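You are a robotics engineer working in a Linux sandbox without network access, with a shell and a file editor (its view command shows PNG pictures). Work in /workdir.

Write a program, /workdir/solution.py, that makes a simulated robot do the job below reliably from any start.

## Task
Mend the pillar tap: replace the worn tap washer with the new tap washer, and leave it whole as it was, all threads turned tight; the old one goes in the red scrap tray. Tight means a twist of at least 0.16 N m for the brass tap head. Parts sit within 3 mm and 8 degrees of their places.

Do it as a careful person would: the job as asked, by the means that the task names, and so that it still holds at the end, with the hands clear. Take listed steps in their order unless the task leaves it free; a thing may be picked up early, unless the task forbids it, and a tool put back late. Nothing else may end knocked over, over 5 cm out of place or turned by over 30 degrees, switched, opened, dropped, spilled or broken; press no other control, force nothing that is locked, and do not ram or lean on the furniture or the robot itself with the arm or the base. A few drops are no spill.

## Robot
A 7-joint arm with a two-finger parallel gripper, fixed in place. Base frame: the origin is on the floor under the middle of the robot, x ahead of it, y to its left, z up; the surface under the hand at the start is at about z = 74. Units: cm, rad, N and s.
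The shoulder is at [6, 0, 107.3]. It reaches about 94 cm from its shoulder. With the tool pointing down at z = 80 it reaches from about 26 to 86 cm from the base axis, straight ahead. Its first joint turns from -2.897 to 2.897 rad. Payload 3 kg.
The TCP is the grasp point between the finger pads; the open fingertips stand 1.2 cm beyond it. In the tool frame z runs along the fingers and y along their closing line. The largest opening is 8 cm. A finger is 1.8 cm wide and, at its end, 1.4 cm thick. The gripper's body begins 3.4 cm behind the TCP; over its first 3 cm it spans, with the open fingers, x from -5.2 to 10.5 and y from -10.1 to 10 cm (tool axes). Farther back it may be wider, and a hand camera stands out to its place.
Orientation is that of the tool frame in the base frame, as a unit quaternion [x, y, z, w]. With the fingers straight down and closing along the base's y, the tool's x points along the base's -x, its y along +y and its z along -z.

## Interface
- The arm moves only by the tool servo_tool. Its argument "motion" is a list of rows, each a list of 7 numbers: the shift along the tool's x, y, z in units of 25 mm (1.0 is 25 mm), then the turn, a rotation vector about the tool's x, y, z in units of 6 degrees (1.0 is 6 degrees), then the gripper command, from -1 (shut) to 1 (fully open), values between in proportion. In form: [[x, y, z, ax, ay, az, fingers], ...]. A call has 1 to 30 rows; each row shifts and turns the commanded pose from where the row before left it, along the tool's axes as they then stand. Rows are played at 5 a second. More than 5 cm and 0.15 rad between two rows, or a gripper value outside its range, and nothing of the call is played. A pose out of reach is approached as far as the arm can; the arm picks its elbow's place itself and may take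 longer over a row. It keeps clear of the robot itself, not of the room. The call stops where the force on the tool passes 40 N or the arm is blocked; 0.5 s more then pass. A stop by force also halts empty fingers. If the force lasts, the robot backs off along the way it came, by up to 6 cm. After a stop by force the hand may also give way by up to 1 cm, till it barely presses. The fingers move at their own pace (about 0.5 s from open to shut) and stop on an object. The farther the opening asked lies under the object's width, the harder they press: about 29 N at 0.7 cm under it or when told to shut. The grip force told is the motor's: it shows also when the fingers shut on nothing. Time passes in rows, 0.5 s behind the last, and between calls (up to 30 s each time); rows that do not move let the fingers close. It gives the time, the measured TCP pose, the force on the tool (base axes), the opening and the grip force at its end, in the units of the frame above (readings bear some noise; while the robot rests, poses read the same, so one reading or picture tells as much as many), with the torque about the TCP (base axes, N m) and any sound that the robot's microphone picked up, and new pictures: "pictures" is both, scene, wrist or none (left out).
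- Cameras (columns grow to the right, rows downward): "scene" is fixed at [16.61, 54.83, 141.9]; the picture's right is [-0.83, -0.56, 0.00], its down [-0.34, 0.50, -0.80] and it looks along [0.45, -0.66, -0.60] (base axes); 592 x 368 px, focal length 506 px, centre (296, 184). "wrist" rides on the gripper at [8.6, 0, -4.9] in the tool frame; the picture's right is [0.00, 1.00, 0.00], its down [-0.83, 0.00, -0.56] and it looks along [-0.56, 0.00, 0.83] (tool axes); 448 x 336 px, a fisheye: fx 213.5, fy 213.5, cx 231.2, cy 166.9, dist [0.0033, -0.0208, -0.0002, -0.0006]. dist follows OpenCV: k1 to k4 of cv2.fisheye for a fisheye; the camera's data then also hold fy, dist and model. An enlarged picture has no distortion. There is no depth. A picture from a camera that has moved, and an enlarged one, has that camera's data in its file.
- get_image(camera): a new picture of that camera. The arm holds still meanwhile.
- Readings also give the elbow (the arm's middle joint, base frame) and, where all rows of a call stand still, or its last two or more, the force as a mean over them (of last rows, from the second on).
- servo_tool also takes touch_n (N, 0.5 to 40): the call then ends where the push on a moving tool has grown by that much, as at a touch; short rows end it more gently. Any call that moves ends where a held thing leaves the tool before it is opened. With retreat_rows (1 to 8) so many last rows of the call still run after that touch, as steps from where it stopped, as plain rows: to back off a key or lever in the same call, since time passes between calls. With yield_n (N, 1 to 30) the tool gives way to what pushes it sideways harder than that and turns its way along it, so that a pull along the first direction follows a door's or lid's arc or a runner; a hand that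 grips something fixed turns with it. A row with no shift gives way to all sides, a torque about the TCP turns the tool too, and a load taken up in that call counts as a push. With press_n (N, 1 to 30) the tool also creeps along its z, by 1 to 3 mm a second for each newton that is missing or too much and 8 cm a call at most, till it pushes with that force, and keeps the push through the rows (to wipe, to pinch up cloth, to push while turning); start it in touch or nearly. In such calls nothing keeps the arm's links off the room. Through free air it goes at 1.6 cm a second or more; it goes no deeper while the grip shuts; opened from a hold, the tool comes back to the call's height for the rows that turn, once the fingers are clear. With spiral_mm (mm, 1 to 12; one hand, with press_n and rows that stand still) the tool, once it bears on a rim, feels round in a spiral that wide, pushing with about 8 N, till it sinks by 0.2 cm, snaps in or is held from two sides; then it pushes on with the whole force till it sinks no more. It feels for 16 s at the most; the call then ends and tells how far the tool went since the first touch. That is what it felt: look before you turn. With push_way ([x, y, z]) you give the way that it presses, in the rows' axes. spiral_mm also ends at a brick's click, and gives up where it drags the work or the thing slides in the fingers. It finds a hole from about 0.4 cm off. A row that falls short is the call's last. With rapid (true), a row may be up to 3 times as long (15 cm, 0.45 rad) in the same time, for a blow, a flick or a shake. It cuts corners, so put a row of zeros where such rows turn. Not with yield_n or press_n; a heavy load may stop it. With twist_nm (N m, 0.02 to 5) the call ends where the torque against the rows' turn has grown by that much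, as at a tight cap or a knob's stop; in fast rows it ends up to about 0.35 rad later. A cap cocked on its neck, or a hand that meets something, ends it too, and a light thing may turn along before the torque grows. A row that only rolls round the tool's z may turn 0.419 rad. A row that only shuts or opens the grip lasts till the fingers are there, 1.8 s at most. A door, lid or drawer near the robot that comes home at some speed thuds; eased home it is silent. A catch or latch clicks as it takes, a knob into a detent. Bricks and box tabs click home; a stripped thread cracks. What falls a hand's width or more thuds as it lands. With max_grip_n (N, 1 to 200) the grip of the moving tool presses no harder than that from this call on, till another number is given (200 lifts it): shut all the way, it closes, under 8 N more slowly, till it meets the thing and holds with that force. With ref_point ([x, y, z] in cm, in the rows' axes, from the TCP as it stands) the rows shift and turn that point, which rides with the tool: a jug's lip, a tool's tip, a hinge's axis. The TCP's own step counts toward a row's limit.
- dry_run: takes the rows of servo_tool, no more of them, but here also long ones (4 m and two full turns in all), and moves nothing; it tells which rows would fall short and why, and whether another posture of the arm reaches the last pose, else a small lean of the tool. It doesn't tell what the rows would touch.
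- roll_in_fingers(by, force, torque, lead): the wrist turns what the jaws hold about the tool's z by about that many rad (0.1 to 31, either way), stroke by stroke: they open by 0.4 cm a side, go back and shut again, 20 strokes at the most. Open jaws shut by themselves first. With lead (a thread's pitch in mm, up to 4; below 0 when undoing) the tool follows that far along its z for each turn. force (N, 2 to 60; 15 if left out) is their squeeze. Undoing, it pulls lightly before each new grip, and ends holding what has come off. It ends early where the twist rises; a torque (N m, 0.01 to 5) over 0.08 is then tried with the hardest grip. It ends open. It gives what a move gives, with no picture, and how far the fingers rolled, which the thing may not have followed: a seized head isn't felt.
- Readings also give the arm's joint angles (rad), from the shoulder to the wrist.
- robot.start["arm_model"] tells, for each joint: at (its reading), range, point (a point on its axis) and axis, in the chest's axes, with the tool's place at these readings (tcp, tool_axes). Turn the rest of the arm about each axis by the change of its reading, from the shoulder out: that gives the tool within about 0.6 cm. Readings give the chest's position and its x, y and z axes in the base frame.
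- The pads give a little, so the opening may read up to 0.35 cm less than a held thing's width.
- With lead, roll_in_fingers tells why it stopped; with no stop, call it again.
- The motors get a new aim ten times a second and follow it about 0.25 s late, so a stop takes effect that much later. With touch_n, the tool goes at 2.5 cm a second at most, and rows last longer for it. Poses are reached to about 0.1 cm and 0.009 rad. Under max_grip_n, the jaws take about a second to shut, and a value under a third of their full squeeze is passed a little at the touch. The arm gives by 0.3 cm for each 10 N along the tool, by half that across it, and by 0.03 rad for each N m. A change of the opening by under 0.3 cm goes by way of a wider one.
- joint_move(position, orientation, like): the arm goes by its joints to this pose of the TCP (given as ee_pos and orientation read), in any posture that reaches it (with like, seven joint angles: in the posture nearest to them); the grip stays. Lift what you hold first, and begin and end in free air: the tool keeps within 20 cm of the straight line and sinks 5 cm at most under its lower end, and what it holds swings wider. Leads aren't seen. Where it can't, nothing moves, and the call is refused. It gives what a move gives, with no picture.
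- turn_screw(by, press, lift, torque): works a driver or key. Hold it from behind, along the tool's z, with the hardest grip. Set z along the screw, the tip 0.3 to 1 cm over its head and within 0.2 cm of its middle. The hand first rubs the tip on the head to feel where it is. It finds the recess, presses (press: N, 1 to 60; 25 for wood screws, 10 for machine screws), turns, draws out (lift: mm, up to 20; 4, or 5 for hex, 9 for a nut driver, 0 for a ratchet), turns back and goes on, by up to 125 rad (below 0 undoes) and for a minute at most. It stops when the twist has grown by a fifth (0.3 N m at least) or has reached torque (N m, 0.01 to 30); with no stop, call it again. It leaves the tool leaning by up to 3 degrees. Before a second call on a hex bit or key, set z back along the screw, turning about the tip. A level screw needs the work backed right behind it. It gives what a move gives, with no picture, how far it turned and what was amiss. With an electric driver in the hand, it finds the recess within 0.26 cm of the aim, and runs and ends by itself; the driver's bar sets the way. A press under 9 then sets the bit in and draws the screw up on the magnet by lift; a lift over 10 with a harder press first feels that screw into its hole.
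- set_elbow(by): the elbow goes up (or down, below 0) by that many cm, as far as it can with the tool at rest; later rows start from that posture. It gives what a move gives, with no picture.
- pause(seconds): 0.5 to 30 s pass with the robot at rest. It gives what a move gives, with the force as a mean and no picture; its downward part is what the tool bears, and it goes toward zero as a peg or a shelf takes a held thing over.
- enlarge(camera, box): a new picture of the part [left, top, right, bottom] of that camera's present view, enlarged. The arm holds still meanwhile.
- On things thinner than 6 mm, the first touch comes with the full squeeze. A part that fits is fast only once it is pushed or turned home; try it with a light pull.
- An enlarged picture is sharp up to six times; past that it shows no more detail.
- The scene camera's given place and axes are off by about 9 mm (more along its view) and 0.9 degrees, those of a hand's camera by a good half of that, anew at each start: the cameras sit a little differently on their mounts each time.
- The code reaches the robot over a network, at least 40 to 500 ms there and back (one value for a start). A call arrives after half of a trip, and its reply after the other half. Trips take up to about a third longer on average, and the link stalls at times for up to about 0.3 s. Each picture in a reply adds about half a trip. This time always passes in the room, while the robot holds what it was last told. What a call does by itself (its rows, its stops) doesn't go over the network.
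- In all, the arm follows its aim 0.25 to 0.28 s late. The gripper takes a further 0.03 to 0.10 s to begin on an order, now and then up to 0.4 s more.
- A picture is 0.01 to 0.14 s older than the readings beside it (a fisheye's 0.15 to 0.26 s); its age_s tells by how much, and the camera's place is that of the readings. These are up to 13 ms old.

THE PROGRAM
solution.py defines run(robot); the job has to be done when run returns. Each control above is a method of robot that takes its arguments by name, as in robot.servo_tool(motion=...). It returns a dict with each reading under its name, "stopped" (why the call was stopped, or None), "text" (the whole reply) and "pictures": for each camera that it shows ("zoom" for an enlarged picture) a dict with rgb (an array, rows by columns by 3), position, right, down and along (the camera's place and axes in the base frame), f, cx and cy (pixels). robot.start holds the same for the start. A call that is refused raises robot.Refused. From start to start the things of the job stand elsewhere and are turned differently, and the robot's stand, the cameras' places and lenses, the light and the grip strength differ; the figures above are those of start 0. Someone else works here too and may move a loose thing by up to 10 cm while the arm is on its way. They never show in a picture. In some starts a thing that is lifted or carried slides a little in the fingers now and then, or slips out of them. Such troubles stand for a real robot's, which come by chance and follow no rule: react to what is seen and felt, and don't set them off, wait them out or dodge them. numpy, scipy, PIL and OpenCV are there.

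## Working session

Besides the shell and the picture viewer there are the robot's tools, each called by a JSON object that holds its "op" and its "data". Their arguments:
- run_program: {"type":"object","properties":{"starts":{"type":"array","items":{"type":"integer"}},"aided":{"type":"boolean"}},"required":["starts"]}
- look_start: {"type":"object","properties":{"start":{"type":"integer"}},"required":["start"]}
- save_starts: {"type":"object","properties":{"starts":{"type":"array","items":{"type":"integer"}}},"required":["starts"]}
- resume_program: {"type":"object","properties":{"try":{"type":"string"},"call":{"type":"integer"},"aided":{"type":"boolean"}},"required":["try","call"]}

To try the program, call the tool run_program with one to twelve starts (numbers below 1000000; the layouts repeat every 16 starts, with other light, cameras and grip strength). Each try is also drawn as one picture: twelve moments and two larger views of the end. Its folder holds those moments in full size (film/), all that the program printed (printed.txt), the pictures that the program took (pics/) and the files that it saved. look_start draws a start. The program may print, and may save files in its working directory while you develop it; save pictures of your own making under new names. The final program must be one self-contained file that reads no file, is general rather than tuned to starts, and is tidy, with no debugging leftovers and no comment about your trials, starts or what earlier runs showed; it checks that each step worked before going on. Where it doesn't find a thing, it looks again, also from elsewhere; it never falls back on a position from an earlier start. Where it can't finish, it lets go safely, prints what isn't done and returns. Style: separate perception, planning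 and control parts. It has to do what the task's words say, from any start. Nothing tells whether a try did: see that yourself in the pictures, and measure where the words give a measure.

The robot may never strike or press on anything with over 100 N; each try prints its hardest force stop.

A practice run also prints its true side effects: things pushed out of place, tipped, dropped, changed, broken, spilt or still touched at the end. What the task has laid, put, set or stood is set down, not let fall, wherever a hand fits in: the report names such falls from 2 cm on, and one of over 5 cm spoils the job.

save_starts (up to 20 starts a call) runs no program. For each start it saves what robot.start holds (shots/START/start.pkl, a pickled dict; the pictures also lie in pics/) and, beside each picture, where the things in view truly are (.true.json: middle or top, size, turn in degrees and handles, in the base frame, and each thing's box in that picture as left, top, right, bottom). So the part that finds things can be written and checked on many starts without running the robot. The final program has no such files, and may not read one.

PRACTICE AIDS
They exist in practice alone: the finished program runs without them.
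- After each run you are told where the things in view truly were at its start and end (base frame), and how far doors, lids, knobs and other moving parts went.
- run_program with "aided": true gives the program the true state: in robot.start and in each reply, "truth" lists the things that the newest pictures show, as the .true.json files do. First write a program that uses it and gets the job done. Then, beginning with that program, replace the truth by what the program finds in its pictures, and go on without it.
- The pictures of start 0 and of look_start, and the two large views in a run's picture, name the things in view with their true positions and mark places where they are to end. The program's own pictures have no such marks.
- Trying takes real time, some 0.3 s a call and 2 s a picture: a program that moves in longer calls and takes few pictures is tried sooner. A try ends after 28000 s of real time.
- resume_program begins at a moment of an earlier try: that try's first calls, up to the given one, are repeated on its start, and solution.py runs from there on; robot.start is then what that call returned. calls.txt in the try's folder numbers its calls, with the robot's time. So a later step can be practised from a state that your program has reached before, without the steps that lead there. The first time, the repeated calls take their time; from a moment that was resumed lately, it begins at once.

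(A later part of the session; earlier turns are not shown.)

```bash
cd /workdir && ls dev/src; cat dev/src/4_*.py
```

```text
1_geometry.py
2_perception.py
3_planning.py
4_control.py
5_job.py


# ========================================================================= control

class Mishap(Exception):
    """Something went wrong that another try may put right."""
    weight = 1


class Knock(Mishap):
    """The arm has met something; that isn't to happen over and over."""
    weight = 5


class Impasse(Mishap):
    """A whole search, for a thing or for a grip, has found nothing; that is seldom worth repeating."""
    weight = 9


class Arm:
    """Moves the hand by rows of servo_tool, and keeps track of the pose that it was told."""
    STRAIGHT = 0.47          # the elbow joint's angle in the stretched arm

    def __init__(self, robot):
        self.robot = robot
        self.reading = robot.start
        self.aim = self.pose
        self.fingers = 1.0
        self.holding = 0.0       # the width of what is held

    @property
    def pose(self):
        return Pose(self.reading["ee_pos"], Rotation.from_quat(self.reading["orientation"]).as_matrix())

    @property
    def width(self):
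        return self.reading["width"]

    def rows(self, poses):
        rows = []
        for before, after in zip([self.aim] + poses, poses):
            step = before.inverse() @ after
            turn = Rotation.from_matrix(step.axes).as_rotvec()
            rows.append(np.r_[step.position / 2.5, turn / (6 * DEG), self.fingers].tolist())
        return rows

    def play(self, poses, **options):
        """One call. Returns why it was stopped, if it was."""
        self.reading = self.robot.servo_tool(motion=self.rows(poses), **options)
        stop = self.reading["stopped"] or ""
        elsewhere = stop or "press_n" in options or "out of reach" in self.reading["text"]
        self.aim = self.pose if elsewhere else poses[-1]
        self.check_hold()
        return stop

    def rest(self, seconds=0.5):
        self.reading = self.robot.pause(seconds=seconds)
        self.check_hold()

    def check_hold(self):
        if not self.holding:
            return
        if self.width < 0.3 or "left the tool" in (self.reading["stopped"] or ""):
            self.holding = 0.0
            raise Mishap("the part slipped out of the fingers")
        if abs(self.width - self.holding) > 0.25:
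            self.holding = self.width
            raise Mishap("the part slid in the fingers")

    def move(self, goal, pace=4.0, turn=0.13, **guards):
        """Goes to a pose. Returns False where one of the guards (touch_n, twist_nm) ended the move."""
        for _ in range(8):
            poses = between(self.aim, goal, pace, turn)
            stop = self.play(poses[:30], **guards)
            if not stop and len(poses) <= 30:
                return True
            if stop and "left the tool" not in stop:
                if guards:
                    return False
                raise Knock(f"the arm was held up ({stop})")
        raise Mishap("the arm doesn't get to its goal")

    def mind_elbow(self):
        """Puts right an elbow that has gone past straight or swung far out. Returns whether it had to."""
        joints = list(self.reading["joint angles"])
        if joints[3] < self.STRAIGHT - 0.05:
            joints[3] = self.STRAIGHT + 1.0
            self.robot.joint_move(position=self.reading["ee_pos"], orientation=self.reading["orientation"], like=joints)
        elif abs(joints[2]) < 0.9 or self.pose.tilt < 170 * DEG:     # a leaning hand may need the elbow out
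            return False
        self.reading = self.robot.set_elbow(by=40)
        self.aim = self.pose
        self.check_hold()
        return True

    def reaches(self, route):
        poses = [pose for start, goal in zip([self.aim] + route, route) for pose in between(start, goal, 30, 1.0)]
        return "short" not in self.robot.dry_run(motion=self.rows(poses))["text"]

    def comes_down_to(self, tool):
        return self.reaches([tool.shifted(8 * UP), tool])

    def settle(self, goal):
        """Creeps to a pose in free air, and takes up what the joints' friction leaves over."""
        self.move(goal, pace=0.5)
        for _ in range(3):
            miss = goal.position - self.pose.position
            twist = Rotation.from_matrix(goal.axes @ self.pose.axes.T).as_rotvec()
            if np.linalg.norm(miss) < 0.07 and np.linalg.norm(twist) < 0.012:
                break
            self.aim = goal.shifted(-0.6 * miss).turned(-0.6 * twist)
            self.move(goal)

    def press(self, force, seconds=5, **options):
        """Pushes along the fingers, giving way to the side."""
        self.play([self.aim] * int(5 * seconds), press_n=force, **(options or {"yield_n": 1}))

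    def open(self, width):
        self.fingers = float(np.clip(width / 4 - 1, -1, 1))
        self.holding = 0.0
        self.play([self.aim])

    def close(self, squeeze):
        self.fingers = -1.0
        self.play([self.aim] * 3, max_grip_n=squeeze)
        self.holding = self.width if self.width > 0.3 else 0.0


class Eyes:
    """Takes pictures and hands them out as views."""

    def __init__(self, robot, arm):
        self.robot, self.arm = robot, arm
        self.lens = robot.start["pictures"]["wrist"]
        self.on_tool = arm.pose.inverse() @ told_pose(self.lens)
        self.hues = {name: table_hue(picture["rgb"]) for name, picture in robot.start["pictures"].items()}
        self.mounts = {name: Pose([0, 0, 0]) for name in self.hues}

    def view(self, picture, camera):
        view = View(picture, self.hues[camera], self.mounts[camera])
        if camera == "wrist":
            view.mark_hand(self.arm.pose, self.arm.width)
        return view

    def overview(self, camera="wrist"):
        return self.view(self.robot.get_image(camera=camera)["pictures"][camera], camera)

    def close_up(self, point, radius):
        self.arm.rest()
        camera = Camera(self.lens, self.arm.pose @ self.on_tool @ self.mounts["wrist"])
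        size = np.array(np.shape(self.lens["rgb"])[1::-1]) - 1
        half = np.clip(radius * camera.scale(point), 37, size[1] / 2 - 1)
        middle = np.clip(camera.project(point), half, size - half)
        box = np.r_[middle - half, middle + half].round().astype(int).tolist()
        return self.view(self.robot.enlarge(camera="wrist", box=box)["pictures"]["zoom"], "wrist")
```

```bash
cd /workdir && ls runs/078_start235/pics | grep png | head -40; cat mont.py; cat dev/slips.py; cat seq.sh; cat dev/src/3_planning.py
```

```text
000_scene.png
000_wrist.png
001_wrist.png
002_scene.png
005_wrist.png
008_wrist.png
011_wrist.png
016_zoom.png
022_zoom.png
028_zoom.png
033_zoom.png
039_zoom.png
044_zoom.png
049_zoom.png
055_zoom.png
061_zoom.png
066_zoom.png
071_zoom.png
075_zoom.png
094_wrist.png
099_zoom.png
103_zoom.png
107_wrist.png
109_wrist.png
112_wrist.png
114_wrist.png
117_wrist.png
119_wrist.png
122_wrist.png
127_zoom.png
133_zoom.png
136_wrist.png
141_zoom.png
144_zoom.png
148_wrist.png
150_wrist.png
155_zoom.png
159_zoom.png
164_zoom.png
170_zoom.png
import sys
from PIL import Image, ImageDraw
def mont(files,out,cols=3,w=None,label=True):
    ims=[Image.open(f).convert('RGB') for f in files]
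    if w: ims=[i.resize((w,int(i.height*w/i.width)),Image.LANCZOS) for i in ims]
    W=max(i.width for i in ims);H=max(i.height for i in ims)
    rows=(len(ims)+cols-1)//cols
    M=Image.new('RGB',(W*cols,H*rows))
    for k,i in enumerate(ims):
        if label:
            d=ImageDraw.Draw(i); d.text((3,3),'/'.join(files[k].split('/')[-3:]).replace('/pics',''),fill=(255,255,0))
        M.paste(i,((k%cols)*W,(k//cols)*H))
    M.save(out)
if __name__=='__main__':
    mont(sys.argv[4:],sys.argv[1],int(sys.argv[2]),int(sys.argv[3]) or None)
import glob,re,sys,pickle,numpy as np
np.set_printoptions(precision=1,suppress=True)
for d in sorted(sum((glob.glob(f'runs/{r}_start*') for r in sys.argv[1:]),[])):
    L=open(d+'/log.txt').read().split('\n')
    try: tap=pickle.load(open(d+'/points.pkl','rb'))[-1]['tap']
    except Exception: continue
    loc=lambda p:(np.array(p)-tap[0])@tap[1]
    for i,l in enumerate(L):
        if l.startswith('SAY') and 'slipped' in l:
            mv=[x for x in L[max(0,i-8):i] if ' p=[' in x][-2:]
            P=[np.array(re.search(r'p=\[(.*?)\]',x)[1].split(),float) for x in mv]
            nx=next((x for x in L[i:] if x.startswith('EST') and 'None' not in x),'')
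            m=re.search(r'EST. (.*?) at call \d+ \[(.*?)\].*tilt=(\S+)',nx)
            print(d[5:],l[20:34],loc(P[0]),'->',loc(P[1]),'stop' if 'left the' in mv[-1] else '    ','|',m and (m[1],str(loc(np.array(m[2].split(),float))),m[3]))
#!/bin/bash
# seq.sh RUN FROM TO : compact list of calls
awk -v a=$2 -v b=$3 'NR>=a&&NR<=b{k=substr($4,1,3); if(k=="pau")next; if(k!=p){if(p)printf "%s%s#%d ",p,(c>1?"x"c:""),n; p=k;c=0} c++; n=$1}' runs/$1/calls.txt; echo


# ======================================================================== planning

REACH = (33.0, 83.0)     # from the base's axis, at the table
SHOULDER = np.array([6.0, 0.0, 107.3])
ARM_LENGTH, WRIST_OFFSET, HAND_LENGTH = 71.7, 8.8, 20.7
LOOK_HEIGHT = 13.0       # of the tool over the table
HIGH = 32.0              # clear of the leaflets
STEEP = 1.9              # the slope of a leaflet's face
PITCHES = np.array([-34, -25, -15, 0, 15, 23, 30, 40, 50]) * DEG    # as far as the hand can lean at the table

# These show the cap from all sides and in all parts of the picture; they close in as its place gets surer.
STATIONS = [(0, 0, 14, 80, 0, 0), (3, 5, 10, 40, 0, 0), (-3, 0, 8, 0, 18, 0), (0, 0, 7, 0, -20, 0),
            (0, 0, 5, 0, 0, 20), (0, 0, 5, -40, 0, -20), (0, 0, 3, -80, 0, 0), (0, 0, 2, 0, 0, 0),
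            (0, 0, 3, 80, 0, 0), (0, 0, 3, 160, 0, 0)]


def open_width(width):
    return min(8.0, width + 1.4)


def box_distance(boxes, points):
    if not len(points):
        return np.inf
    outside = np.maximum(np.maximum(boxes[:, :1] - points, points - boxes[:, 1:]), 0)
    return np.sqrt((outside ** 2).sum(2).min())


def lowest_corner(boxes, tool):
    up = tool.axes[2]
    return tool.z + np.minimum(boxes[:, 0] * up, boxes[:, 1] * up).sum(1).min()


def within_reach(point, spare=0.5):
    """The nearest place on the same level that the tool gets to with the fingers down."""
    point = at_height(point * max(1, REACH[0] / gap(point, 0)), point[2])
    rise = point[2] + HAND_LENGTH - SHOULDER[2]
    limit = WRIST_OFFSET + np.sqrt(ARM_LENGTH ** 2 - rise ** 2) - spare
    return at_height(SHOULDER + (point - SHOULDER) * min(1, limit / gap(point, SHOULDER)), point[2])


def raised(tool, z, spare=0.5):
    """The tool at a greater height, drawn in if it would be out of reach there."""
    return Pose(within_reach(at_height(tool.position, z), spare), tool.axes) if z > tool.z else tool


def wrist_allows(tool):
    way = bearing(tool.position)
    return WRIST_RANGE[0] <= tool_angles(tool)[0] - way <= WRIST_RANGE[1] and tool.axes[:, 2] @ heading(way) < 0.45


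def survey_poses(point, table):
    """High poses from which the hand's camera sees the table round a point."""
    way = bearing(point)
    return [tool_pose(within_reach(at_height(point - back * heading(way), table + HIGH), 6), way + turn * DEG)
            for back, turn in ((16, 0), (3, -80), (3, 80))]


def calibration_pose(cap, ahead, left, up, yaw, pitch, roll):
    """The tool's pose at one of the stations round the cap, drawn in if the arm would have to stretch for it."""
    yaw = bearing(cap) + yaw * DEG
    tool = tool_pose(standing(cap, yaw).place([ahead, left, up]), yaw, pitch * DEG, roll * DEG)
    under_wrist = tool.place([0, 0, -HAND_LENGTH]) - HAND_LENGTH * UP
    return tool.shifted(within_reach(under_wrist, 2.0) - under_wrist)


def screwed(pose, angle):
    """A pose on the tap's axis, carried along the thread; a positive angle undoes."""
    return pose.turned(angle * UP).shifted(THREAD_PITCH * angle / (2 * np.pi) * UP)


def nearest_turn(part, pose, yaw):
    """The same pose of a part, with the one of its like turns that is nearest to a yaw."""
    return pose @ standing([0, 0, 0], part.symmetry * np.round(wrapped(yaw - pose.yaw) / part.symmetry))


def askew(part, pose, home):
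    return abs(wrapped(pose.yaw - home.yaw, part.symmetry)) > 6.5 * DEG


def tool_at(part, pose):
    """The tool at a part's proper grip, its yaw being the part's."""
    return pose @ tool_pose(part.grip_height * UP, 0)


def best_pitch(part, grip):
    """How far from steady a held part can be put on a table (under 1: it stands), and the tool's pitch for that."""
    options = [(9.0, 0.0)]
    for pitch in np.arange(-50, 81, 2.5) * DEG:
        tool = tool_pose([0, 0, 0], 0, pitch)
        held = tool @ grip
        ground = part.heights(held).min()
        if lowest_corner(HAND, tool) > ground + 0.5 and lowest_corner(finger_boxes(2.0), tool) > ground - 0.2:
            fault = held.tilt / part.steady if held.tilt < part.steady else 2 + abs(held.tilt - part.fallen[0])
            options.append((fault, pitch))
    return min(options)


@dataclass
class Grasp:
    tool: Pose
    opening: float
    width: float = None      # at which the fingers should stop; None where the part turns as they shut


def proper_grasp(part, pose):
    return Grasp(tool_at(part, pose), open_width(part.grip_width), part.grip_width)


class Bench:
    """What stands where on the table, and the room that this leaves the hand."""

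    def __init__(self, tap, views):
        self.tap = tap                    # at the table under its axis, x along the spout
        self.table = tap.z
        self.tray = None
        self.parts = {part: standing(tap.position + part.seat * UP) for part in (WORN, HEAD, HANDLE)}
        for view in views:
            self.tray = find_tray(view, self.table) or self.tray
        self.spares = [at_height(place, self.table) for view in views
                       for place in likely_places(NEW, view, self.table, self.near_tap, self.screens(NEW))
                       if view.shows("table", place - UP + ring(3.0)).mean() > 0.6]
        if self.spares:
            self.parts[NEW] = standing(max(self.spares, key=lambda place: (gap(self.spares, place) < 2).sum()))
        self.map_clutter(views)

    def map_clutter(self, views):
        """Takes whatever else covers the table to rise steeply behind its near edge, as a leaflet does."""
        cells = np.array([self.tap.position + ring(radius, corners=240) for radius in np.arange(1.0, 55.0)])
        flat = cells.reshape(-1, 3)
        known = self.over_board(flat, 1.5) | self.over_tray(flat, 2.0)
        if NEW in self.parts:
            known |= gap(flat, self.parts[NEW].position) < 3
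        self.covered = ~(bare_table(views, flat) | known).reshape(cells.shape[:2])
        depth = np.zeros(self.covered.shape)
        for index in range(1, len(depth)):
            depth[index] = (depth[index - 1] + 1) * self.covered[index]
        self.clutter = (cells + np.minimum(STEEP * depth - 1, 27)[..., None] * UP)[self.covered]

    def near_tap(self, points):
        return gap(points, self.tap.position) < 35

    def is_open(self, points):
        """For each point, whether no stranger stood there at first."""
        rings, spokes = self.covered.shape
        offset = (points - self.tap.position).T
        radius = np.hypot(*offset[:2]).round().astype(int)
        spoke = np.round(bearing(offset) * spokes / (2 * np.pi)).astype(int) % spokes
        fringed = cv2.dilate(self.covered.astype(np.uint8), np.ones((3, 3))) > 0
        free = ~fringed[np.clip(radius - 1, 0, rings - 1), spoke] & (radius < rings)
        return np.any([free] + [gap(points, spare) < 2.5 for spare in self.spares], axis=0)

    def over_board(self, points, margin=0.0):
        along, across, _ = self.tap.local(points).T
        lengthwise = (along > BOARD_ALONG[0] - margin) & (along < BOARD_ALONG[1] + margin)
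        return lengthwise & (abs(across) < BOARD_ACROSS + margin)

    def over_tray(self, points, margin=0.0):
        if self.tray is None:
            return np.zeros(np.shape(points)[:-1], bool)
        return (np.abs(self.tray.local(points))[..., :2] < TRAY_SIZE[:2] / 2 + margin).all(-1)

    def in_tray(self, points):
        return self.over_tray(points, -0.8)

    def in_tap(self, point):
        return gap(point, self.tap.position) < 3 and point[2] > self.table + 6.5

    def on_tap(self, part, pose):
        return self.in_tap(pose.place(part.middle))

    def grounds(self, part, point):
        """The places at or under a point on which a part may rest."""
        if self.in_tap(point):
            return [self.tap.position + (part.seat + rise) * UP for rise in (0, 0.8, 1.7)]
        heights = [TRAY_FLOOR if self.over_tray(point) else 0] + [BOARD_TOP] * int(self.over_board(point, 2.0))
        return [at_height(point, self.table + height) for height in heights]

    def screens(self, part, point=None):
        """Convex pieces that may hide a part or be taken for it. In the tap, the wall mirrors the washers."""
        if point is not None and self.in_tap(point):
            fixed = [lathe((1.45, WORN.seat), (1.45, RIM_TOP))] if part.sole else []
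            others = [other for other, pose in self.parts.items() if not self.on_tap(other, pose)]
        else:
            fixed, others = TAP_BODY, self.parts
        return [self.tap.place(piece) for piece in fixed] + [
            self.parts[other].place(piece) for other in others if other is not part for piece in other.pieces]

    def suspects(self, part, view, near, most_doubt):
        """Places at which a view may show a part, by its colour or as a small thing; the likeliest first.

        A place is doubted as it lies far from where the part was lost, and as strangers or the colour surround it.
        """
        screens = self.screens(part)
        places = likely_places(part, view, self.table, self.is_open, screens)
        screens.append(self.tap.place(lattice(BOARD_ALONG, [-BOARD_ACROSS, BOARD_ACROSS], [0, BOARD_TOP])))
        if self.tray is not None:
            places += small_things(view, "red", self.table + TRAY_FLOOR, self.in_tray, screens)
            screens.append(self.tray.place(lattice([-0.5, 0.5], [-0.5, 0.5], [0, 1]) * TRAY_SIZE))
        places += small_things(view, "table", self.table, self.is_open, screens)
        rings = [place + ring(part.size + 1) for place in places]
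        doubts = [gap(place, near) + 60 * np.mean(view.shows(part.colour, around) | ~self.is_open(around))
                  for place, around in zip(places, rings)]
        return best_first((-doubt, place) for doubt, place in zip(doubts, places)
                          if doubt < most_doubt and gap(place, within_reach(place)) < 12)

    def obstacles(self, without=None, give=0.0):
        """Points on all that stands on the table; the loose clutter is taken to give way by so much."""
        clutter = self.clutter - STEEP * give * UP
        column = lathe(*[(2.1, z) for z in np.linspace(BOARD_TOP, RIM_TOP, 8)], corners=12)
        spout = lattice(np.arange(3.0, 9.5), [-0.9, 0, 0.9], [6.0, 7.5, 8.7])
        bend = lattice(np.arange(5.0, 9.5), [-0.6, 0.6], [9.7])
        board = lattice(np.arange(BOARD_ALONG[0], BOARD_ALONG[1] + 0.1), np.arange(-BOARD_ACROSS, BOARD_ACROSS + 0.1),
                        [BOARD_TOP])
        points = [clutter[clutter[:, 2] > self.table - 1.5], self.tap.place(np.vstack([column, spout, bend, board]))]
        points += [pose.place(part.points) for part, pose in self.parts.items() if part is not without]
        if self.tray is not None:
            top = lattice(np.linspace(-0.5, 0.5, 21), np.linspace(-0.5, 0.5, 17), [0.5, 1.0])
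            points.append(self.tray.place(top[np.abs(top[:, :2]).max(1) > 0.49] * TRAY_SIZE))
        return np.vstack(points)

    def room(self, tool, boxes, obstacles):
        """The least distance from some boxes that ride with the tool to the table and the obstacles."""
        near = obstacles[gap(obstacles, tool.position) < 26]
        return min(box_distance(boxes, tool.local(near)), lowest_corner(boxes, tool) - self.table)

    def ease(self, tool, opening, obstacles):
        """How freely the hand comes down to a pose; None where it doesn't fit."""
        if not wrist_allows(tool) or lowest_corner(HAND, tool) < self.table + 0.25:
            return None
        near = obstacles[gap(obstacles, tool.position) < 30]
        body = fingers = np.inf
        for rise in (0, 2, 5, 9):
            points = tool.shifted(rise * UP).local(near)
            body = min(body, box_distance(HAND, points))
            fingers = min(fingers, box_distance(finger_boxes(opening), points))
            if body < 0.3 or fingers < 0.1:
                return None
        yaw, pitch, _ = tool_angles(tool)
        turn = yaw - bearing(tool.position)     # a leaning hand is easiest across the line of the arm
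        strain = 0.15 * abs(turn - 20 * DEG) + abs(pitch) * (0.5 + abs(turn - 90 * DEG))
        return min(body, 3.0) + 2 * min(fingers, 1.0) - strain

    def route(self, start, goal, opening, load=None):
        """Up, across and down, with the hand and its load (points in the tool's frame) clear of all."""
        boxes = np.vstack([HAND, finger_boxes(opening)])
        if load is not None:
            boxes = np.vstack([boxes, [[load.min(0), load.max(0)]]])
        obstacles = self.obstacles()
        z = max(start.z, goal.z)
        while z < self.table + HIGH:
            across = between(raised(start, z), raised(goal, z), 2.0, 0.2)
            at_ends = min(self.room(raised(end, z), boxes, obstacles) for end in (start, goal))
            if min(self.room(pose, boxes, obstacles) for pose in across) > np.clip(at_ends - 0.3, 0.5, 1.5):
                break
            z += 1.5
        return [raised(start, z), raised(goal, z), goal]

    def viewpoints(self, point, shunned=()):
        """Two poses with room for the hand that show a point from different sides, nothing in between."""
        obstacles = self.obstacles()
        screens = obstacles[(gap(obstacles, point) < 15) & (obstacles[:, 2] > point[2] + 1.5)]
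        boxes = np.vstack([HAND, finger_boxes(8.0, 0.0)])
        options = []
        for turn in np.arange(-90, 181, 30) * DEG:
            yaw = bearing(point) + turn
            z = max(self.table + LOOK_HEIGHT, point[2] + 4.5)
            tool = tool_pose(within_reach(at_height(point - 2 * heading(yaw), z), 2.0), yaw)
            while tool.z < self.table + HIGH and self.room(tool, boxes, obstacles) < 1.2:
                tool = raised(tool, tool.z + 2, 2.0)
            sight = point + np.linspace(0.1, 0.9, 12)[:, None] * (tool.place([8.6, 0, -4.9]) - point)
            view = np.linalg.norm(screens[:, None] - sight, axis=2).min(initial=3.5)
            stale = sum(alike(tool, other, within=2.0) for other in shunned)
            options.append((view - 0.1 * tool.z - 0.2 * abs(turn - 20 * DEG) - 0.4 * stale, turn, tool))
        pairs = [pair for pair in itertools.combinations(options, 2) if 80 * DEG < pair[1][1] - pair[0][1] < 160 * DEG]
        return [tool for _, _, tool in max(pairs, key=lambda pair: pair[0][0] + pair[1][0])]

    def free_spots(self, near):
        """Places to put a part down, the best first: close by, in easy reach and well away from everything else."""
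        obstacles = self.obstacles()
        spots = self.tap.position + lattice(np.arange(-36, 37, 2.0), np.arange(-36, 37, 2.0), [0])
        spots = spots[(gap(spots, 0) > REACH[0] + 4) & (gap(spots, 0) < REACH[1] - 5)]
        space = np.array([gap(obstacles, spot).min() for spot in spots])
        costs = gap(spots, near) + 5 * np.maximum(11 - space, 0) + 0.7 * np.maximum(abs(gap(spots, 0) - 55) - 8, 0)
        return spots[np.argsort(costs)][space[np.argsort(costs)] > 5]

    def grasps(self, part, pose, goal=None):
        """The proper grips of an upright part, the best first. The wrist must also suit the part's goal."""
        obstacles = self.obstacles(part)
        options = []
        for spin in np.arange(0, 2 * np.pi - 0.01, part.symmetry):
            turn = standing([0, 0, 0], spin)
            grasp = proper_grasp(part, pose @ turn)
            ease = self.ease(grasp.tool, grasp.opening, obstacles) if pose.tilt < 15 * DEG else None
            if ease is not None and (goal is None or wrist_allows(tool_at(part, goal @ turn))):
                options.append((ease, grasp))
        return best_first(options)

    def over_ground(self, tool, opening, skin):
        """The tool, raised till the fingertips clear what a part lies on or in."""
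        ground = max(self.table + RIM_TOP * self.in_tap(skin.mean(0)), skin[:, 2].min())
        return tool.shifted(max(0, ground + 0.15 - lowest_corner(finger_boxes(opening), tool)) * UP)

    def pinches(self, part, pose):
        """Other grips, for a part that has fallen or stands in a corner; first those that let it be stood up."""
        obstacles = self.obstacles(part)
        skin = pose.place(part.skin)
        options = []
        for rod in (rod for rod in part.rods if pose.tilt >= rod.least_tilt):
            points = pose.place(rod.points)
            along = points[-1] - points[0]
            step = np.pi if gap(along, 0) > 0.3 * np.linalg.norm(along) else 15 * DEG
            opening = open_width(rod.width)
            boxes = np.vstack([HAND, finger_boxes(opening, rod.width + 0.4)])
            for point, turn, pitch in itertools.product(points, np.arange(0, 2 * np.pi - 0.01, step), PITCHES):
                tool = self.over_ground(tool_pose(point, bearing(along) + turn, pitch), opening, skin)
                ease = self.ease(tool, opening, obstacles) if box_distance(boxes, tool.local(skin)) > 0.12 else None
                if ease is not None:
                    fault, _ = best_pitch(part, tool.inverse() @ pose)
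                    score = ease - 5 * min(fault, 2) - 0.3 * gap(point, points[0])
                    options.append((score, Grasp(tool, opening, rod.width)))
        return best_first(options)

    def grabs(self, part, pose, give=0.0):
        """Grips round the middle of a part from any side, which only serve to get it out of a corner."""
        obstacles = self.obstacles(part, give)
        skin = pose.place(part.skin)
        options = []
        for yaw, pitch, roll in lattice(np.arange(0, 360, 7.5), np.arange(-30, 46, 7.5), [-14, -7, 0, 7, 14]) * DEG:
            tool = tool_pose(pose.place(part.balance * UP), yaw, pitch, roll)
            ahead, across, _ = standing(tool.position, yaw).local(skin).T
            passed = across[abs(ahead) < 1.3 + 3 * abs(np.sin(pitch))]
            opening = open_width(np.ptp(passed))
            tool = tool.shifted((passed.min() + passed.max()) / 2 * heading(yaw + np.pi / 2))
            tool = self.over_ground(tool, opening, skin)
            ease = self.ease(tool, opening, obstacles) if box_distance(HAND, tool.local(skin)) > 0.3 else None
            if ease is not None:
                options.append((ease - 0.5 * opening - 30 * abs(roll), Grasp(tool, opening)))
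        return best_first(options)

    def set_downs(self, part, grip, width, spot, pitch=None):
        """Tool poses that stand a held part on a spot, or put it there at a given pitch; the best first.

        A part that can't be stood from this grip is laid across the line of the arm, where the next grip can.
        """
        obstacles = self.obstacles()
        fault, pitch = best_pitch(part, grip) if pitch is None else (0, pitch)
        options = []
        for turn in (np.arange(-90, 181, 15) if fault < 1 else np.array([75, 90, 105])) * DEG:
            tool = tool_pose(spot, bearing(spot) + turn, pitch)
            held = tool @ grip
            tool = tool.shifted(at_height(spot - held.place(part.middle), spot[2] - part.heights(held).min()))
            ease = self.ease(tool, open_width(width), obstacles)
            if ease is not None:
                options.append((ease, tool))
        return best_first(options)
```

```bash
cd /workdir && R=runs/078_start235/pics; python3 mont.py /tmp/m.png 3 448 $R/075_zoom.png $R/094_wrist.png $R/099_zoom.png $R/103_zoom.png $R/107_wrist.png $R/109_wrist.png; for f in 094_wrist 099_zoom 103_zoom; do cat $R/$f.json | tr -d ' \n' | cut -c1-300; echo; done; ./seq.sh 078_start1102 1 600; python3 dev/slips.py 028 030 031 032 041 060 062
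```

```text
{"position":[25.51,51.68,91.98],"right":[0.0927,0.9957,0.0025],"down":[0.8253,-0.0782,0.5593],"along":[0.5571,-0.0499,-0.8289],"f":213.5,"cx":231.2,"cy":166.9,"fy":213.5,"dist":[0.0033,-0.0208,-0.0002,-0.0006],"model":"fisheye","age_s":0.198}

{"position":[37.42,62.26,97.62],"right":[0.1452,0.9894,-0.0031],"down":[0.8191,-0.1184,0.5613],"along":[0.555,-0.084,-0.8276],"f":400.1,"cx":209.8,"cy":90.7,"age_s":0.214}

{"position":[46.37,50.29,97.58],"right":[-0.9893,0.1454,0.0019],"down":[0.1212,0.8174,0.5633],"along":[0.0804,0.5575,-0.8263],"f":397.9,"cx":217.1,"cy":92.1,"age_s":0.202}

getx2#2 serx2#4 get#5 ser#6 get#7 ser#8 get#9 dry#10 serx2#12 enl#14 dry#15 serx2#17 enl#19 dry#20 serx2#22 enl#24 dry#25 serx2#27 enl#29 dry#30 serx2#32 enl#34 dry#35 ser#36 enl#38 dry#39 serx2#41 enl#43 dry#44 serx2#46 enl#48 dry#49 serx2#51 enl#53 dry#54 ser#55 enl#57 serx2#59 enl#61 ser#62 enl#64 dry#65 serx11#76 dry#77 serx2#79 enl#81 dry#82 get#83 serx7#90 enl#92 ser#93 enl#95 serx2#97 enl#99 ser#100 enl#102 serx72#174 dry#175 serx5#180 get#181 ser#182 enl#184 ser#185 enl#187 serx2#189 enl#191 ser#192 enl#194 dry#195 serx12#207 get#208 dry#209 serx2#211 enl#213 dry#214 get#215 serx7#222 enl#224 ser#225 enl#227 ser#228 enl#230 ser#231 enl#233 dry#234 serx3#237 enl#239 serx3#242 enl#244 ser#245 enl#247 get#248 ser#249 enl#251 ser#252 enl#254 dry#255 serx3#258 enl#260 serx7#267 enl#269 serx4#273 enl#275 serx7#282 enl#284 ser#285 enl#287 serx2#289 enl#291 ser#292 enl#294 serx2#296 enl#298 ser#299 enl#301 dry#302 serx3#305 enl#307 serx7#314 enl#316 serx2#318 dry#319 serx2#321 enl#323 dry#324 get#325 serx7#332 enl#334 ser#335 enl#337 dry#338 serx3#341 enl#343 serx7#350 enl#352 serx7#359 get#360 serx2#362 enl#364 ser#365 enl#367 serx2#369 get#370 ser#371 get#372 ser#373 set#374 ser#375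 get#376 ser#377 get#378 ser#379 get#380 ser#381 get#382 ser#383 get#384 serx2#386 enl#388 serx2#390 enl#392 serx2#394 get#395 ser#396 get#397 ser#398 get#399 serx2#401 enl#403 serx3#406 enl#408 serx3#411 enl#413 serx3#416 enl#418 serx3#421 get#422 ser#423 get#424 serx2#426 enl#428 serx2#430 enl#432 get#433 ser#434 enl#436 ser#437 enl#439 ser#440 get#441 serx2#443 enl#445 ser#446 enl#448 serx2#450 get#451 ser#452 get#453 ser#454 set#455 ser#456 get#457 ser#458 get#459 ser#460 get#461 ser#462 get#463 ser#464 get#465 serx2#467 enl#469 serx2#471 enl#473 serx2#475 get#476 ser#477 get#478 ser#479 get#480 serx2#482 enl#484 serx3#487 enl#489 serx3#492 enl#494 serx3#497 enl#499 serx3#502 get#503 ser#504 get#505 serx2#507 enl#509 serx2#511 enl#513 get#514 ser#515 enl#517 ser#518 enl#520 ser#521 enl#523 ser#524 enl#526 serx3#529 get#530 serx2#532 enl#534 ser#535 enl#537 serx2#539 get#540 ser#541 get#542 ser#543 get#544 ser#545 get#546 ser#547 get#548 ser#549 get#550 ser#551 get#552 serx2#554 enl#556 serx2#558 enl#560 serx2#562 get#563 ser#564 get#565 ser#566 get#567 serx2#569 enl#571 serx3#574 enl#576 serx3#579 enl#581 serx3#584 enl#586 serx2#588 get#589 serx2#591 enl#593 serx3#596 enl#598 
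028_start18 take the handl [-0.1 -0.1 17.7] -> [ -1.7 -15.6  17.8]      | None
028_start22 push the handl [ -4.4 -23.    3. ] -> [ -4.6 -22.8   5.7] stop | ('handle', '[ -4.3 -22.8  -0.1]', '0.9/0')
028_start24 push the handl [ -6.8 -15.7   3.1] -> [ -6.7 -15.7  16.3] stop | ('handle', '[ -6.6 -15.9  -0. ]', '1.4/0')
030_start30 screw the head [-16.6  -5.8   4.6] -> [-16.7  -5.9  15.9] stop | ('tap head', '[-15.9  -1.4   2. ]', '103.4/103')
030_start32 take the head  [-0.1  0.  15.8] -> [19.9 -4.1 16. ] stop | ('tap head', '[13.5 -6.1  2. ]', '102.3/103')
030_start34 take the handl [-0.  -0.2 17.9] -> [ -1.2 -15.7  17.8] stop | ('handle', '[ -9.1 -10.6   1.7]', '178.9/180')
030_start39 take the head  [ 0.1  0.  15.9] -> [22.  -6.2 16. ]      | ('tap head', '[19.2 -3.9  2.2]', '106.6/103')
030_start39 screw the head [ 24.6 -20.8   4.6] -> [ 24.8 -20.9  16. ] stop | ('tap head', '[ 24.8 -20.4  -0. ]', '0.3/0')
030_start39 push the handl [-18.1  -5.9   1.6] -> [-18.   -6.1   3.1]      | ('handle', '[-17.8  -6.2   0. ]', '1.6/0')
030_start39 push the handl [-17.9  -6.2   3. ] -> [-17.8  -6.   14.5] stop | ('handle', '[-23.3  -5.1  -0. ]', '1.3/0')
031_start30 take the handl [  4.4 -15.4  17.6] -> [  4.4 -15.3   8.4]      | ('handle', '[  3.5 -15.1   0. ]', '1.0/0')
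031_start30 put the new wa [ -8.4 -16.   14.5] -> [-0.5 -1.2 14.5] stop | ('new washer', '[ -2.4 -12.8   1.3]', '107.9/105')
031_start30 screw the head [-16.6  -5.7   4.7] -> [-16.7  -5.7  16.2] stop | ('tap head', '[-16.5  -5.6  -0. ]', '0.5/0')
031_start40 take the handl [ 0.  -0.  17.7] -> [ -6.8 -15.8  17.8] stop | ('handle', '[-11.5   4.5  -0. ]', '0.6/0')
031_start40 put the new wa [-15.8  -4.4   3.2] -> [-15.8  -4.5   3.4] stop | ('new washer', '[-14.8  -5.5   1.3]', '107.5/104')
031_start40 put the new wa [-19.6 -19.8   4.9] -> [-19.5 -19.8  14.7] stop | ('new washer', '[-12.9 -18.    1.3]', '108.0/105')
031_start40 put the new wa [-15.6 -18.4  10. ] -> [-19.7 -19.2  10. ] stop | ('new washer', '[-19.  -18.1   1.4]', '110.4/105')
031_start43 push the handl [  1.8 -15.6   1.6] -> [  1.8 -15.5   3.2]      | ('handle', '[  2.  -15.3   0. ]', '0.8/0')
031_start43 push the handl [  2.  -15.2   3.1] -> [  2.  -15.3  18.4]      | ('handle', '[ 17.9 -18.9   0. ]', '0.4/0')
031_start45 put the new wa [ 7.6 -8.2  4.8] -> [ 7.5 -7.9 14.8] stop | ('new washer', '[ 10.7 -10.6   0. ]', '0.2/0')
031_start46 take the head  [-0.   0.  15.7] -> [-10.3  -3.1  15.8] stop | ('tap head', '[-25.1  -3.5   2. ]', '103.4/103')
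031_start46 put the new wa [ -9.  -15.6   3.4] -> [ -9.  -15.7   4.8] stop | ('new washer', '[ -9.2 -15.7  -0. ]', '0.4/0')
031_start46 put the new wa [ -9.1 -15.7   4.7] -> [ -9.1 -15.7  14.7] stop | ('new washer', '[  1.8 -12.1   0. ]', '0.4/0')
031_start49 take the handl [  0.4 -16.1  17.9] -> [  0.4 -16.1   8.7]      | ('handle', '[ 22.4 -40.    0.5]', '59.1/0')
031_start49 screw the head [  0.6 -16.    4.6] -> [  0.7 -16.2  16.3]      | ('tap head', '[  0.2 -16.8  -0. ]', '0.5/0')
031_start49 screw the head [  0.1 -16.9  16.2] -> [ 0.2 -0.3 16.1] stop | ('tap head', '[  6.6 -11.6   2.1]', '105.3/103')
031_start49 screw the head [ 10.5 -13.2   3.3] -> [ 10.4 -13.   11.3]      | ('tap head', '[ 6.7 -9.3  2. ]', '104.5/103')
031_start50 push the handl [ -1.1 -15.6   3.2] -> [ -1.1 -15.7  18.3]      | ('handle', '[ -7.6 -15.2   1.8]', '179.1/180')
032_start40 take the head  [-21.5 -12.3  10.7] -> [-21.5 -12.3   7. ] stop | ('tap head', '[-24.7  -5.6   0.7]', '43.6/45')
032_start40 put the new wa [-10.5  -3.7   4.9] -> [-10.4  -3.8  14.6] stop | ('new washer', '[-8.7 -5.1  1.3]', '108.5/105')
032_start40 put the new wa [-22.1 -17.8   4.4] -> [-22.2 -17.8   4. ] stop | ('new washer', '[-21.8 -18.7   1.4]', '107.7/105')
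032_start40 screw the head [-23.9  -2.5  11.6] -> [-24.   -2.6  11.5] stop | ('tap head', '[-17.7   1.5   2. ]', '103.0/103')
032_start40 screw the head [-18.4  -3.1   1.6] -> [-18.4  -3.1   3.3]      | ('tap head', '[-14.3  -0.5   2. ]', '102.3/103')
032_start40 screw the head [-28.5 -16.5   4.6] -> [-28.5 -16.3  16.3] stop | ('tap head', '[-29.  -16.1  -0. ]', '0.2/0')
032_start49 take the head  [-0.  -0.1 15.8] -> [-13.6 -16.4  15.8] stop | ('tap head', '[-13.  -15.8  -0. ]', '0.5/0')
032_start49 put the new wa [-4.4 -9.3  4.8] -> [-4.3 -9.5 15. ] stop | ('new washer', '[-6.3 -9.2  1.4]', '108.5/105')
032_start49 put the new wa [-18.8  -1.4   3.2] -> [-18.8  -1.7  10.1] stop | ('new washer', '[-17.1   1.5   1.4]', '108.2/105')
032_start49 put the new wa [-15.6  -1.   10. ] -> [-20.3  -5.7  10.1] stop | ('new washer', '[-7.4 -5.4  1.4]', '113.1/105')
032_start49 put the new wa [-22.1  -7.3   4.9] -> [-22.1  -7.3  14.7] stop | ('new washer', '[-24.7  -6.8   1.4]', '108.2/105')
032_start51 take the handl [ 0.  -0.  17.7] -> [ -6.8 -24.3  17.6]      | ('handle', '[ -7.8 -13.2   1.8]', '178.3/180')
032_start51 push the handl [-10.1 -14.1   3. ] -> [-10.1 -14.2  12. ] stop | ('handle', '[ -9.5 -15.9   1.8]', '179.2/180')
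032_start51 push the handl [ -6.9 -16.1   3.1] -> [ -7.  -16.2  17.3] stop | ('handle', '[ -8.5 -16.6  -0. ]', '0.0/0')
032_start56 screw the head [-21.6 -12.3  16.3] -> [-10.5  -6.1  16.2] stop | ('tap head', '[-15.  -15.    2.1]', '104.7/103')
032_start56 screw the head [-13.1 -14.    8.8] -> [-13.1 -13.9   9.2] stop | ('tap head', '[-20.9 -13.2   2. ]', '103.6/103')
032_start56 screw the head [-27.  -17.8   4.6] -> [-27.  -17.7  16.2] stop | ('tap head', '[-26.9 -18.    1. ]', '53.0/54')
032_start58 take the head  [ 0.1 -0.  14.5] -> [ 0.1  0.  15.8] stop | ('tap head', '[ -0.3 -33.5   2.1]', '104.1/103')
032_start58 screw the head [ -4.5 -31.3  16.1] -> [ -2.2 -15.3  16.3] stop | ('tap head', '[  3.8 -18.6   2. ]', '103.0/103')
032_start58 push the handl [ -4.1 -15.6   1.6] -> [ -4.1 -15.5   3.2] stop | ('handle', '[ -4.5 -15.4   0. ]', '0.0/0')
041_start136 take the head  [-0.1 -0.  15.8] -> [-10.3  -6.5  15.6] stop | None
041_start138 put the new wa [-15.4  -8.5   3.3] -> [-15.5  -8.5   4.9]      | None
041_start139 screw the head [-15.  -13.6  18.9] -> [-15.  -13.5  11.5]      | None
041_start139 push the handl [ -0.6 -15.7   3.1] -> [ -0.7 -15.7  18.3] stop | None
041_start139 push the handl [-12.  -9.   3.] -> [-12.  -9.  12.] stop | None
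041_start140 screw the head [-12.2 -16.2   4.6] -> [-12.2 -16.2  16.3] stop | None
041_start143 take the head  [ 0.   0.1 15.8] -> [ 0. -0. 16.] stop | None
041_start143 push the handl [ -1.1 -15.7   3.1] -> [ -1.3 -15.7  18.1] stop | None
041_start143 push the handl [  4.  -18.8  11.5] -> [  3.  -18.2  11.5] stop | None
041_start145 push the handl [  0.6 -16.    3.1] -> [  0.6 -15.9  16.8] stop | None
060_start171 screw the head [-15.4 -13.1  16.1] -> [-5.8 -4.9 16.3] stop | ('tap head', '[-14.1  -9.5   2. ]', '103.0/103')
060_start172 take the handl [ -1.1 -15.5   8.5] -> [ -1.2 -15.5   4.2] stop | ('handle', '[ -7.4 -17.1   1.7]', '179.7/180')
060_start172 push the handl [ -9.2 -17.7   3.1] -> [ -9.2 -17.8  17. ] stop | ('handle', '[-13.  -21.    1.8]', '179.5/180')
060_start172 push the handl [-11.  -21.2   3. ] -> [-11.  -21.3  11.2] stop | ('handle', '[-11.9 -18.1  -0. ]', '0.0/0')
060_start176 take the handl [-16.1  -8.1  18. ] -> [-16.1  -7.9   8.8] stop | ('handle', '[-16.2  -8.9  -0. ]', '0.0/0')
060_start177 screw the head [-14.1 -15.8   4.5] -> [-14.1 -15.9  16.2] stop | ('tap head', '[-13.  -18.8   2. ]', '102.3/103')
060_start177 screw the head [-12.2 -22.   16.2] -> [ 0.1 -0.1 16.2] stop | ('tap head', '[ 23.3 -13.3   2.2]', '107.0/103')
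060_start181 take the handl [-0.   0.  17.9] -> [20.  -8.  17.8] stop | ('handle', '[17.3  1.3  1.7]', '179.0/180')
060_start181 put the worn w [ 0.  -0.1 12.8] -> [ 0.   0.  14.3]      | ('worn washer', '[0.  0.  7.2]', '1.0/0')
062_start196 push the handl [ -7.  -15.6   3. ] -> [ -7.  -15.4  18.2] stop | ('handle', '[ -4.4 -16.    1.7]', '179.4/180')
062_start196 push the handl [ -1.7 -16.4  12. ] -> [ -3.1 -15.8  11.9]      | ('handle', '[ -6.2 -16.1  -0. ]', '0.0/0')
062_start196 push the handl [ -6.2 -16.1   3.1] -> [ -6.3 -16.   15.6] stop | ('handle', '[ -7.6 -15.2  -0. ]', '0.0/0')
062_start204 put the new wa [-8.3  5.2  4.8] -> [-8.3  5.3 14.8] stop | ('new washer', '[-5.8  6.4  1.4]', '110.3/105')
062_start206 take the handl [ 0.  -0.1 17.8] -> [  3.1 -17.   17.6] stop | ('handle', '[ 15.3 -11.8  -0. ]', '0.0/0')
062_start206 put the new wa [ -8.5 -15.9   4.7] -> [ -8.5 -15.8  14.6]      | ('new washer', '[  2.4 -10.2   0. ]', '0.4/0')
```

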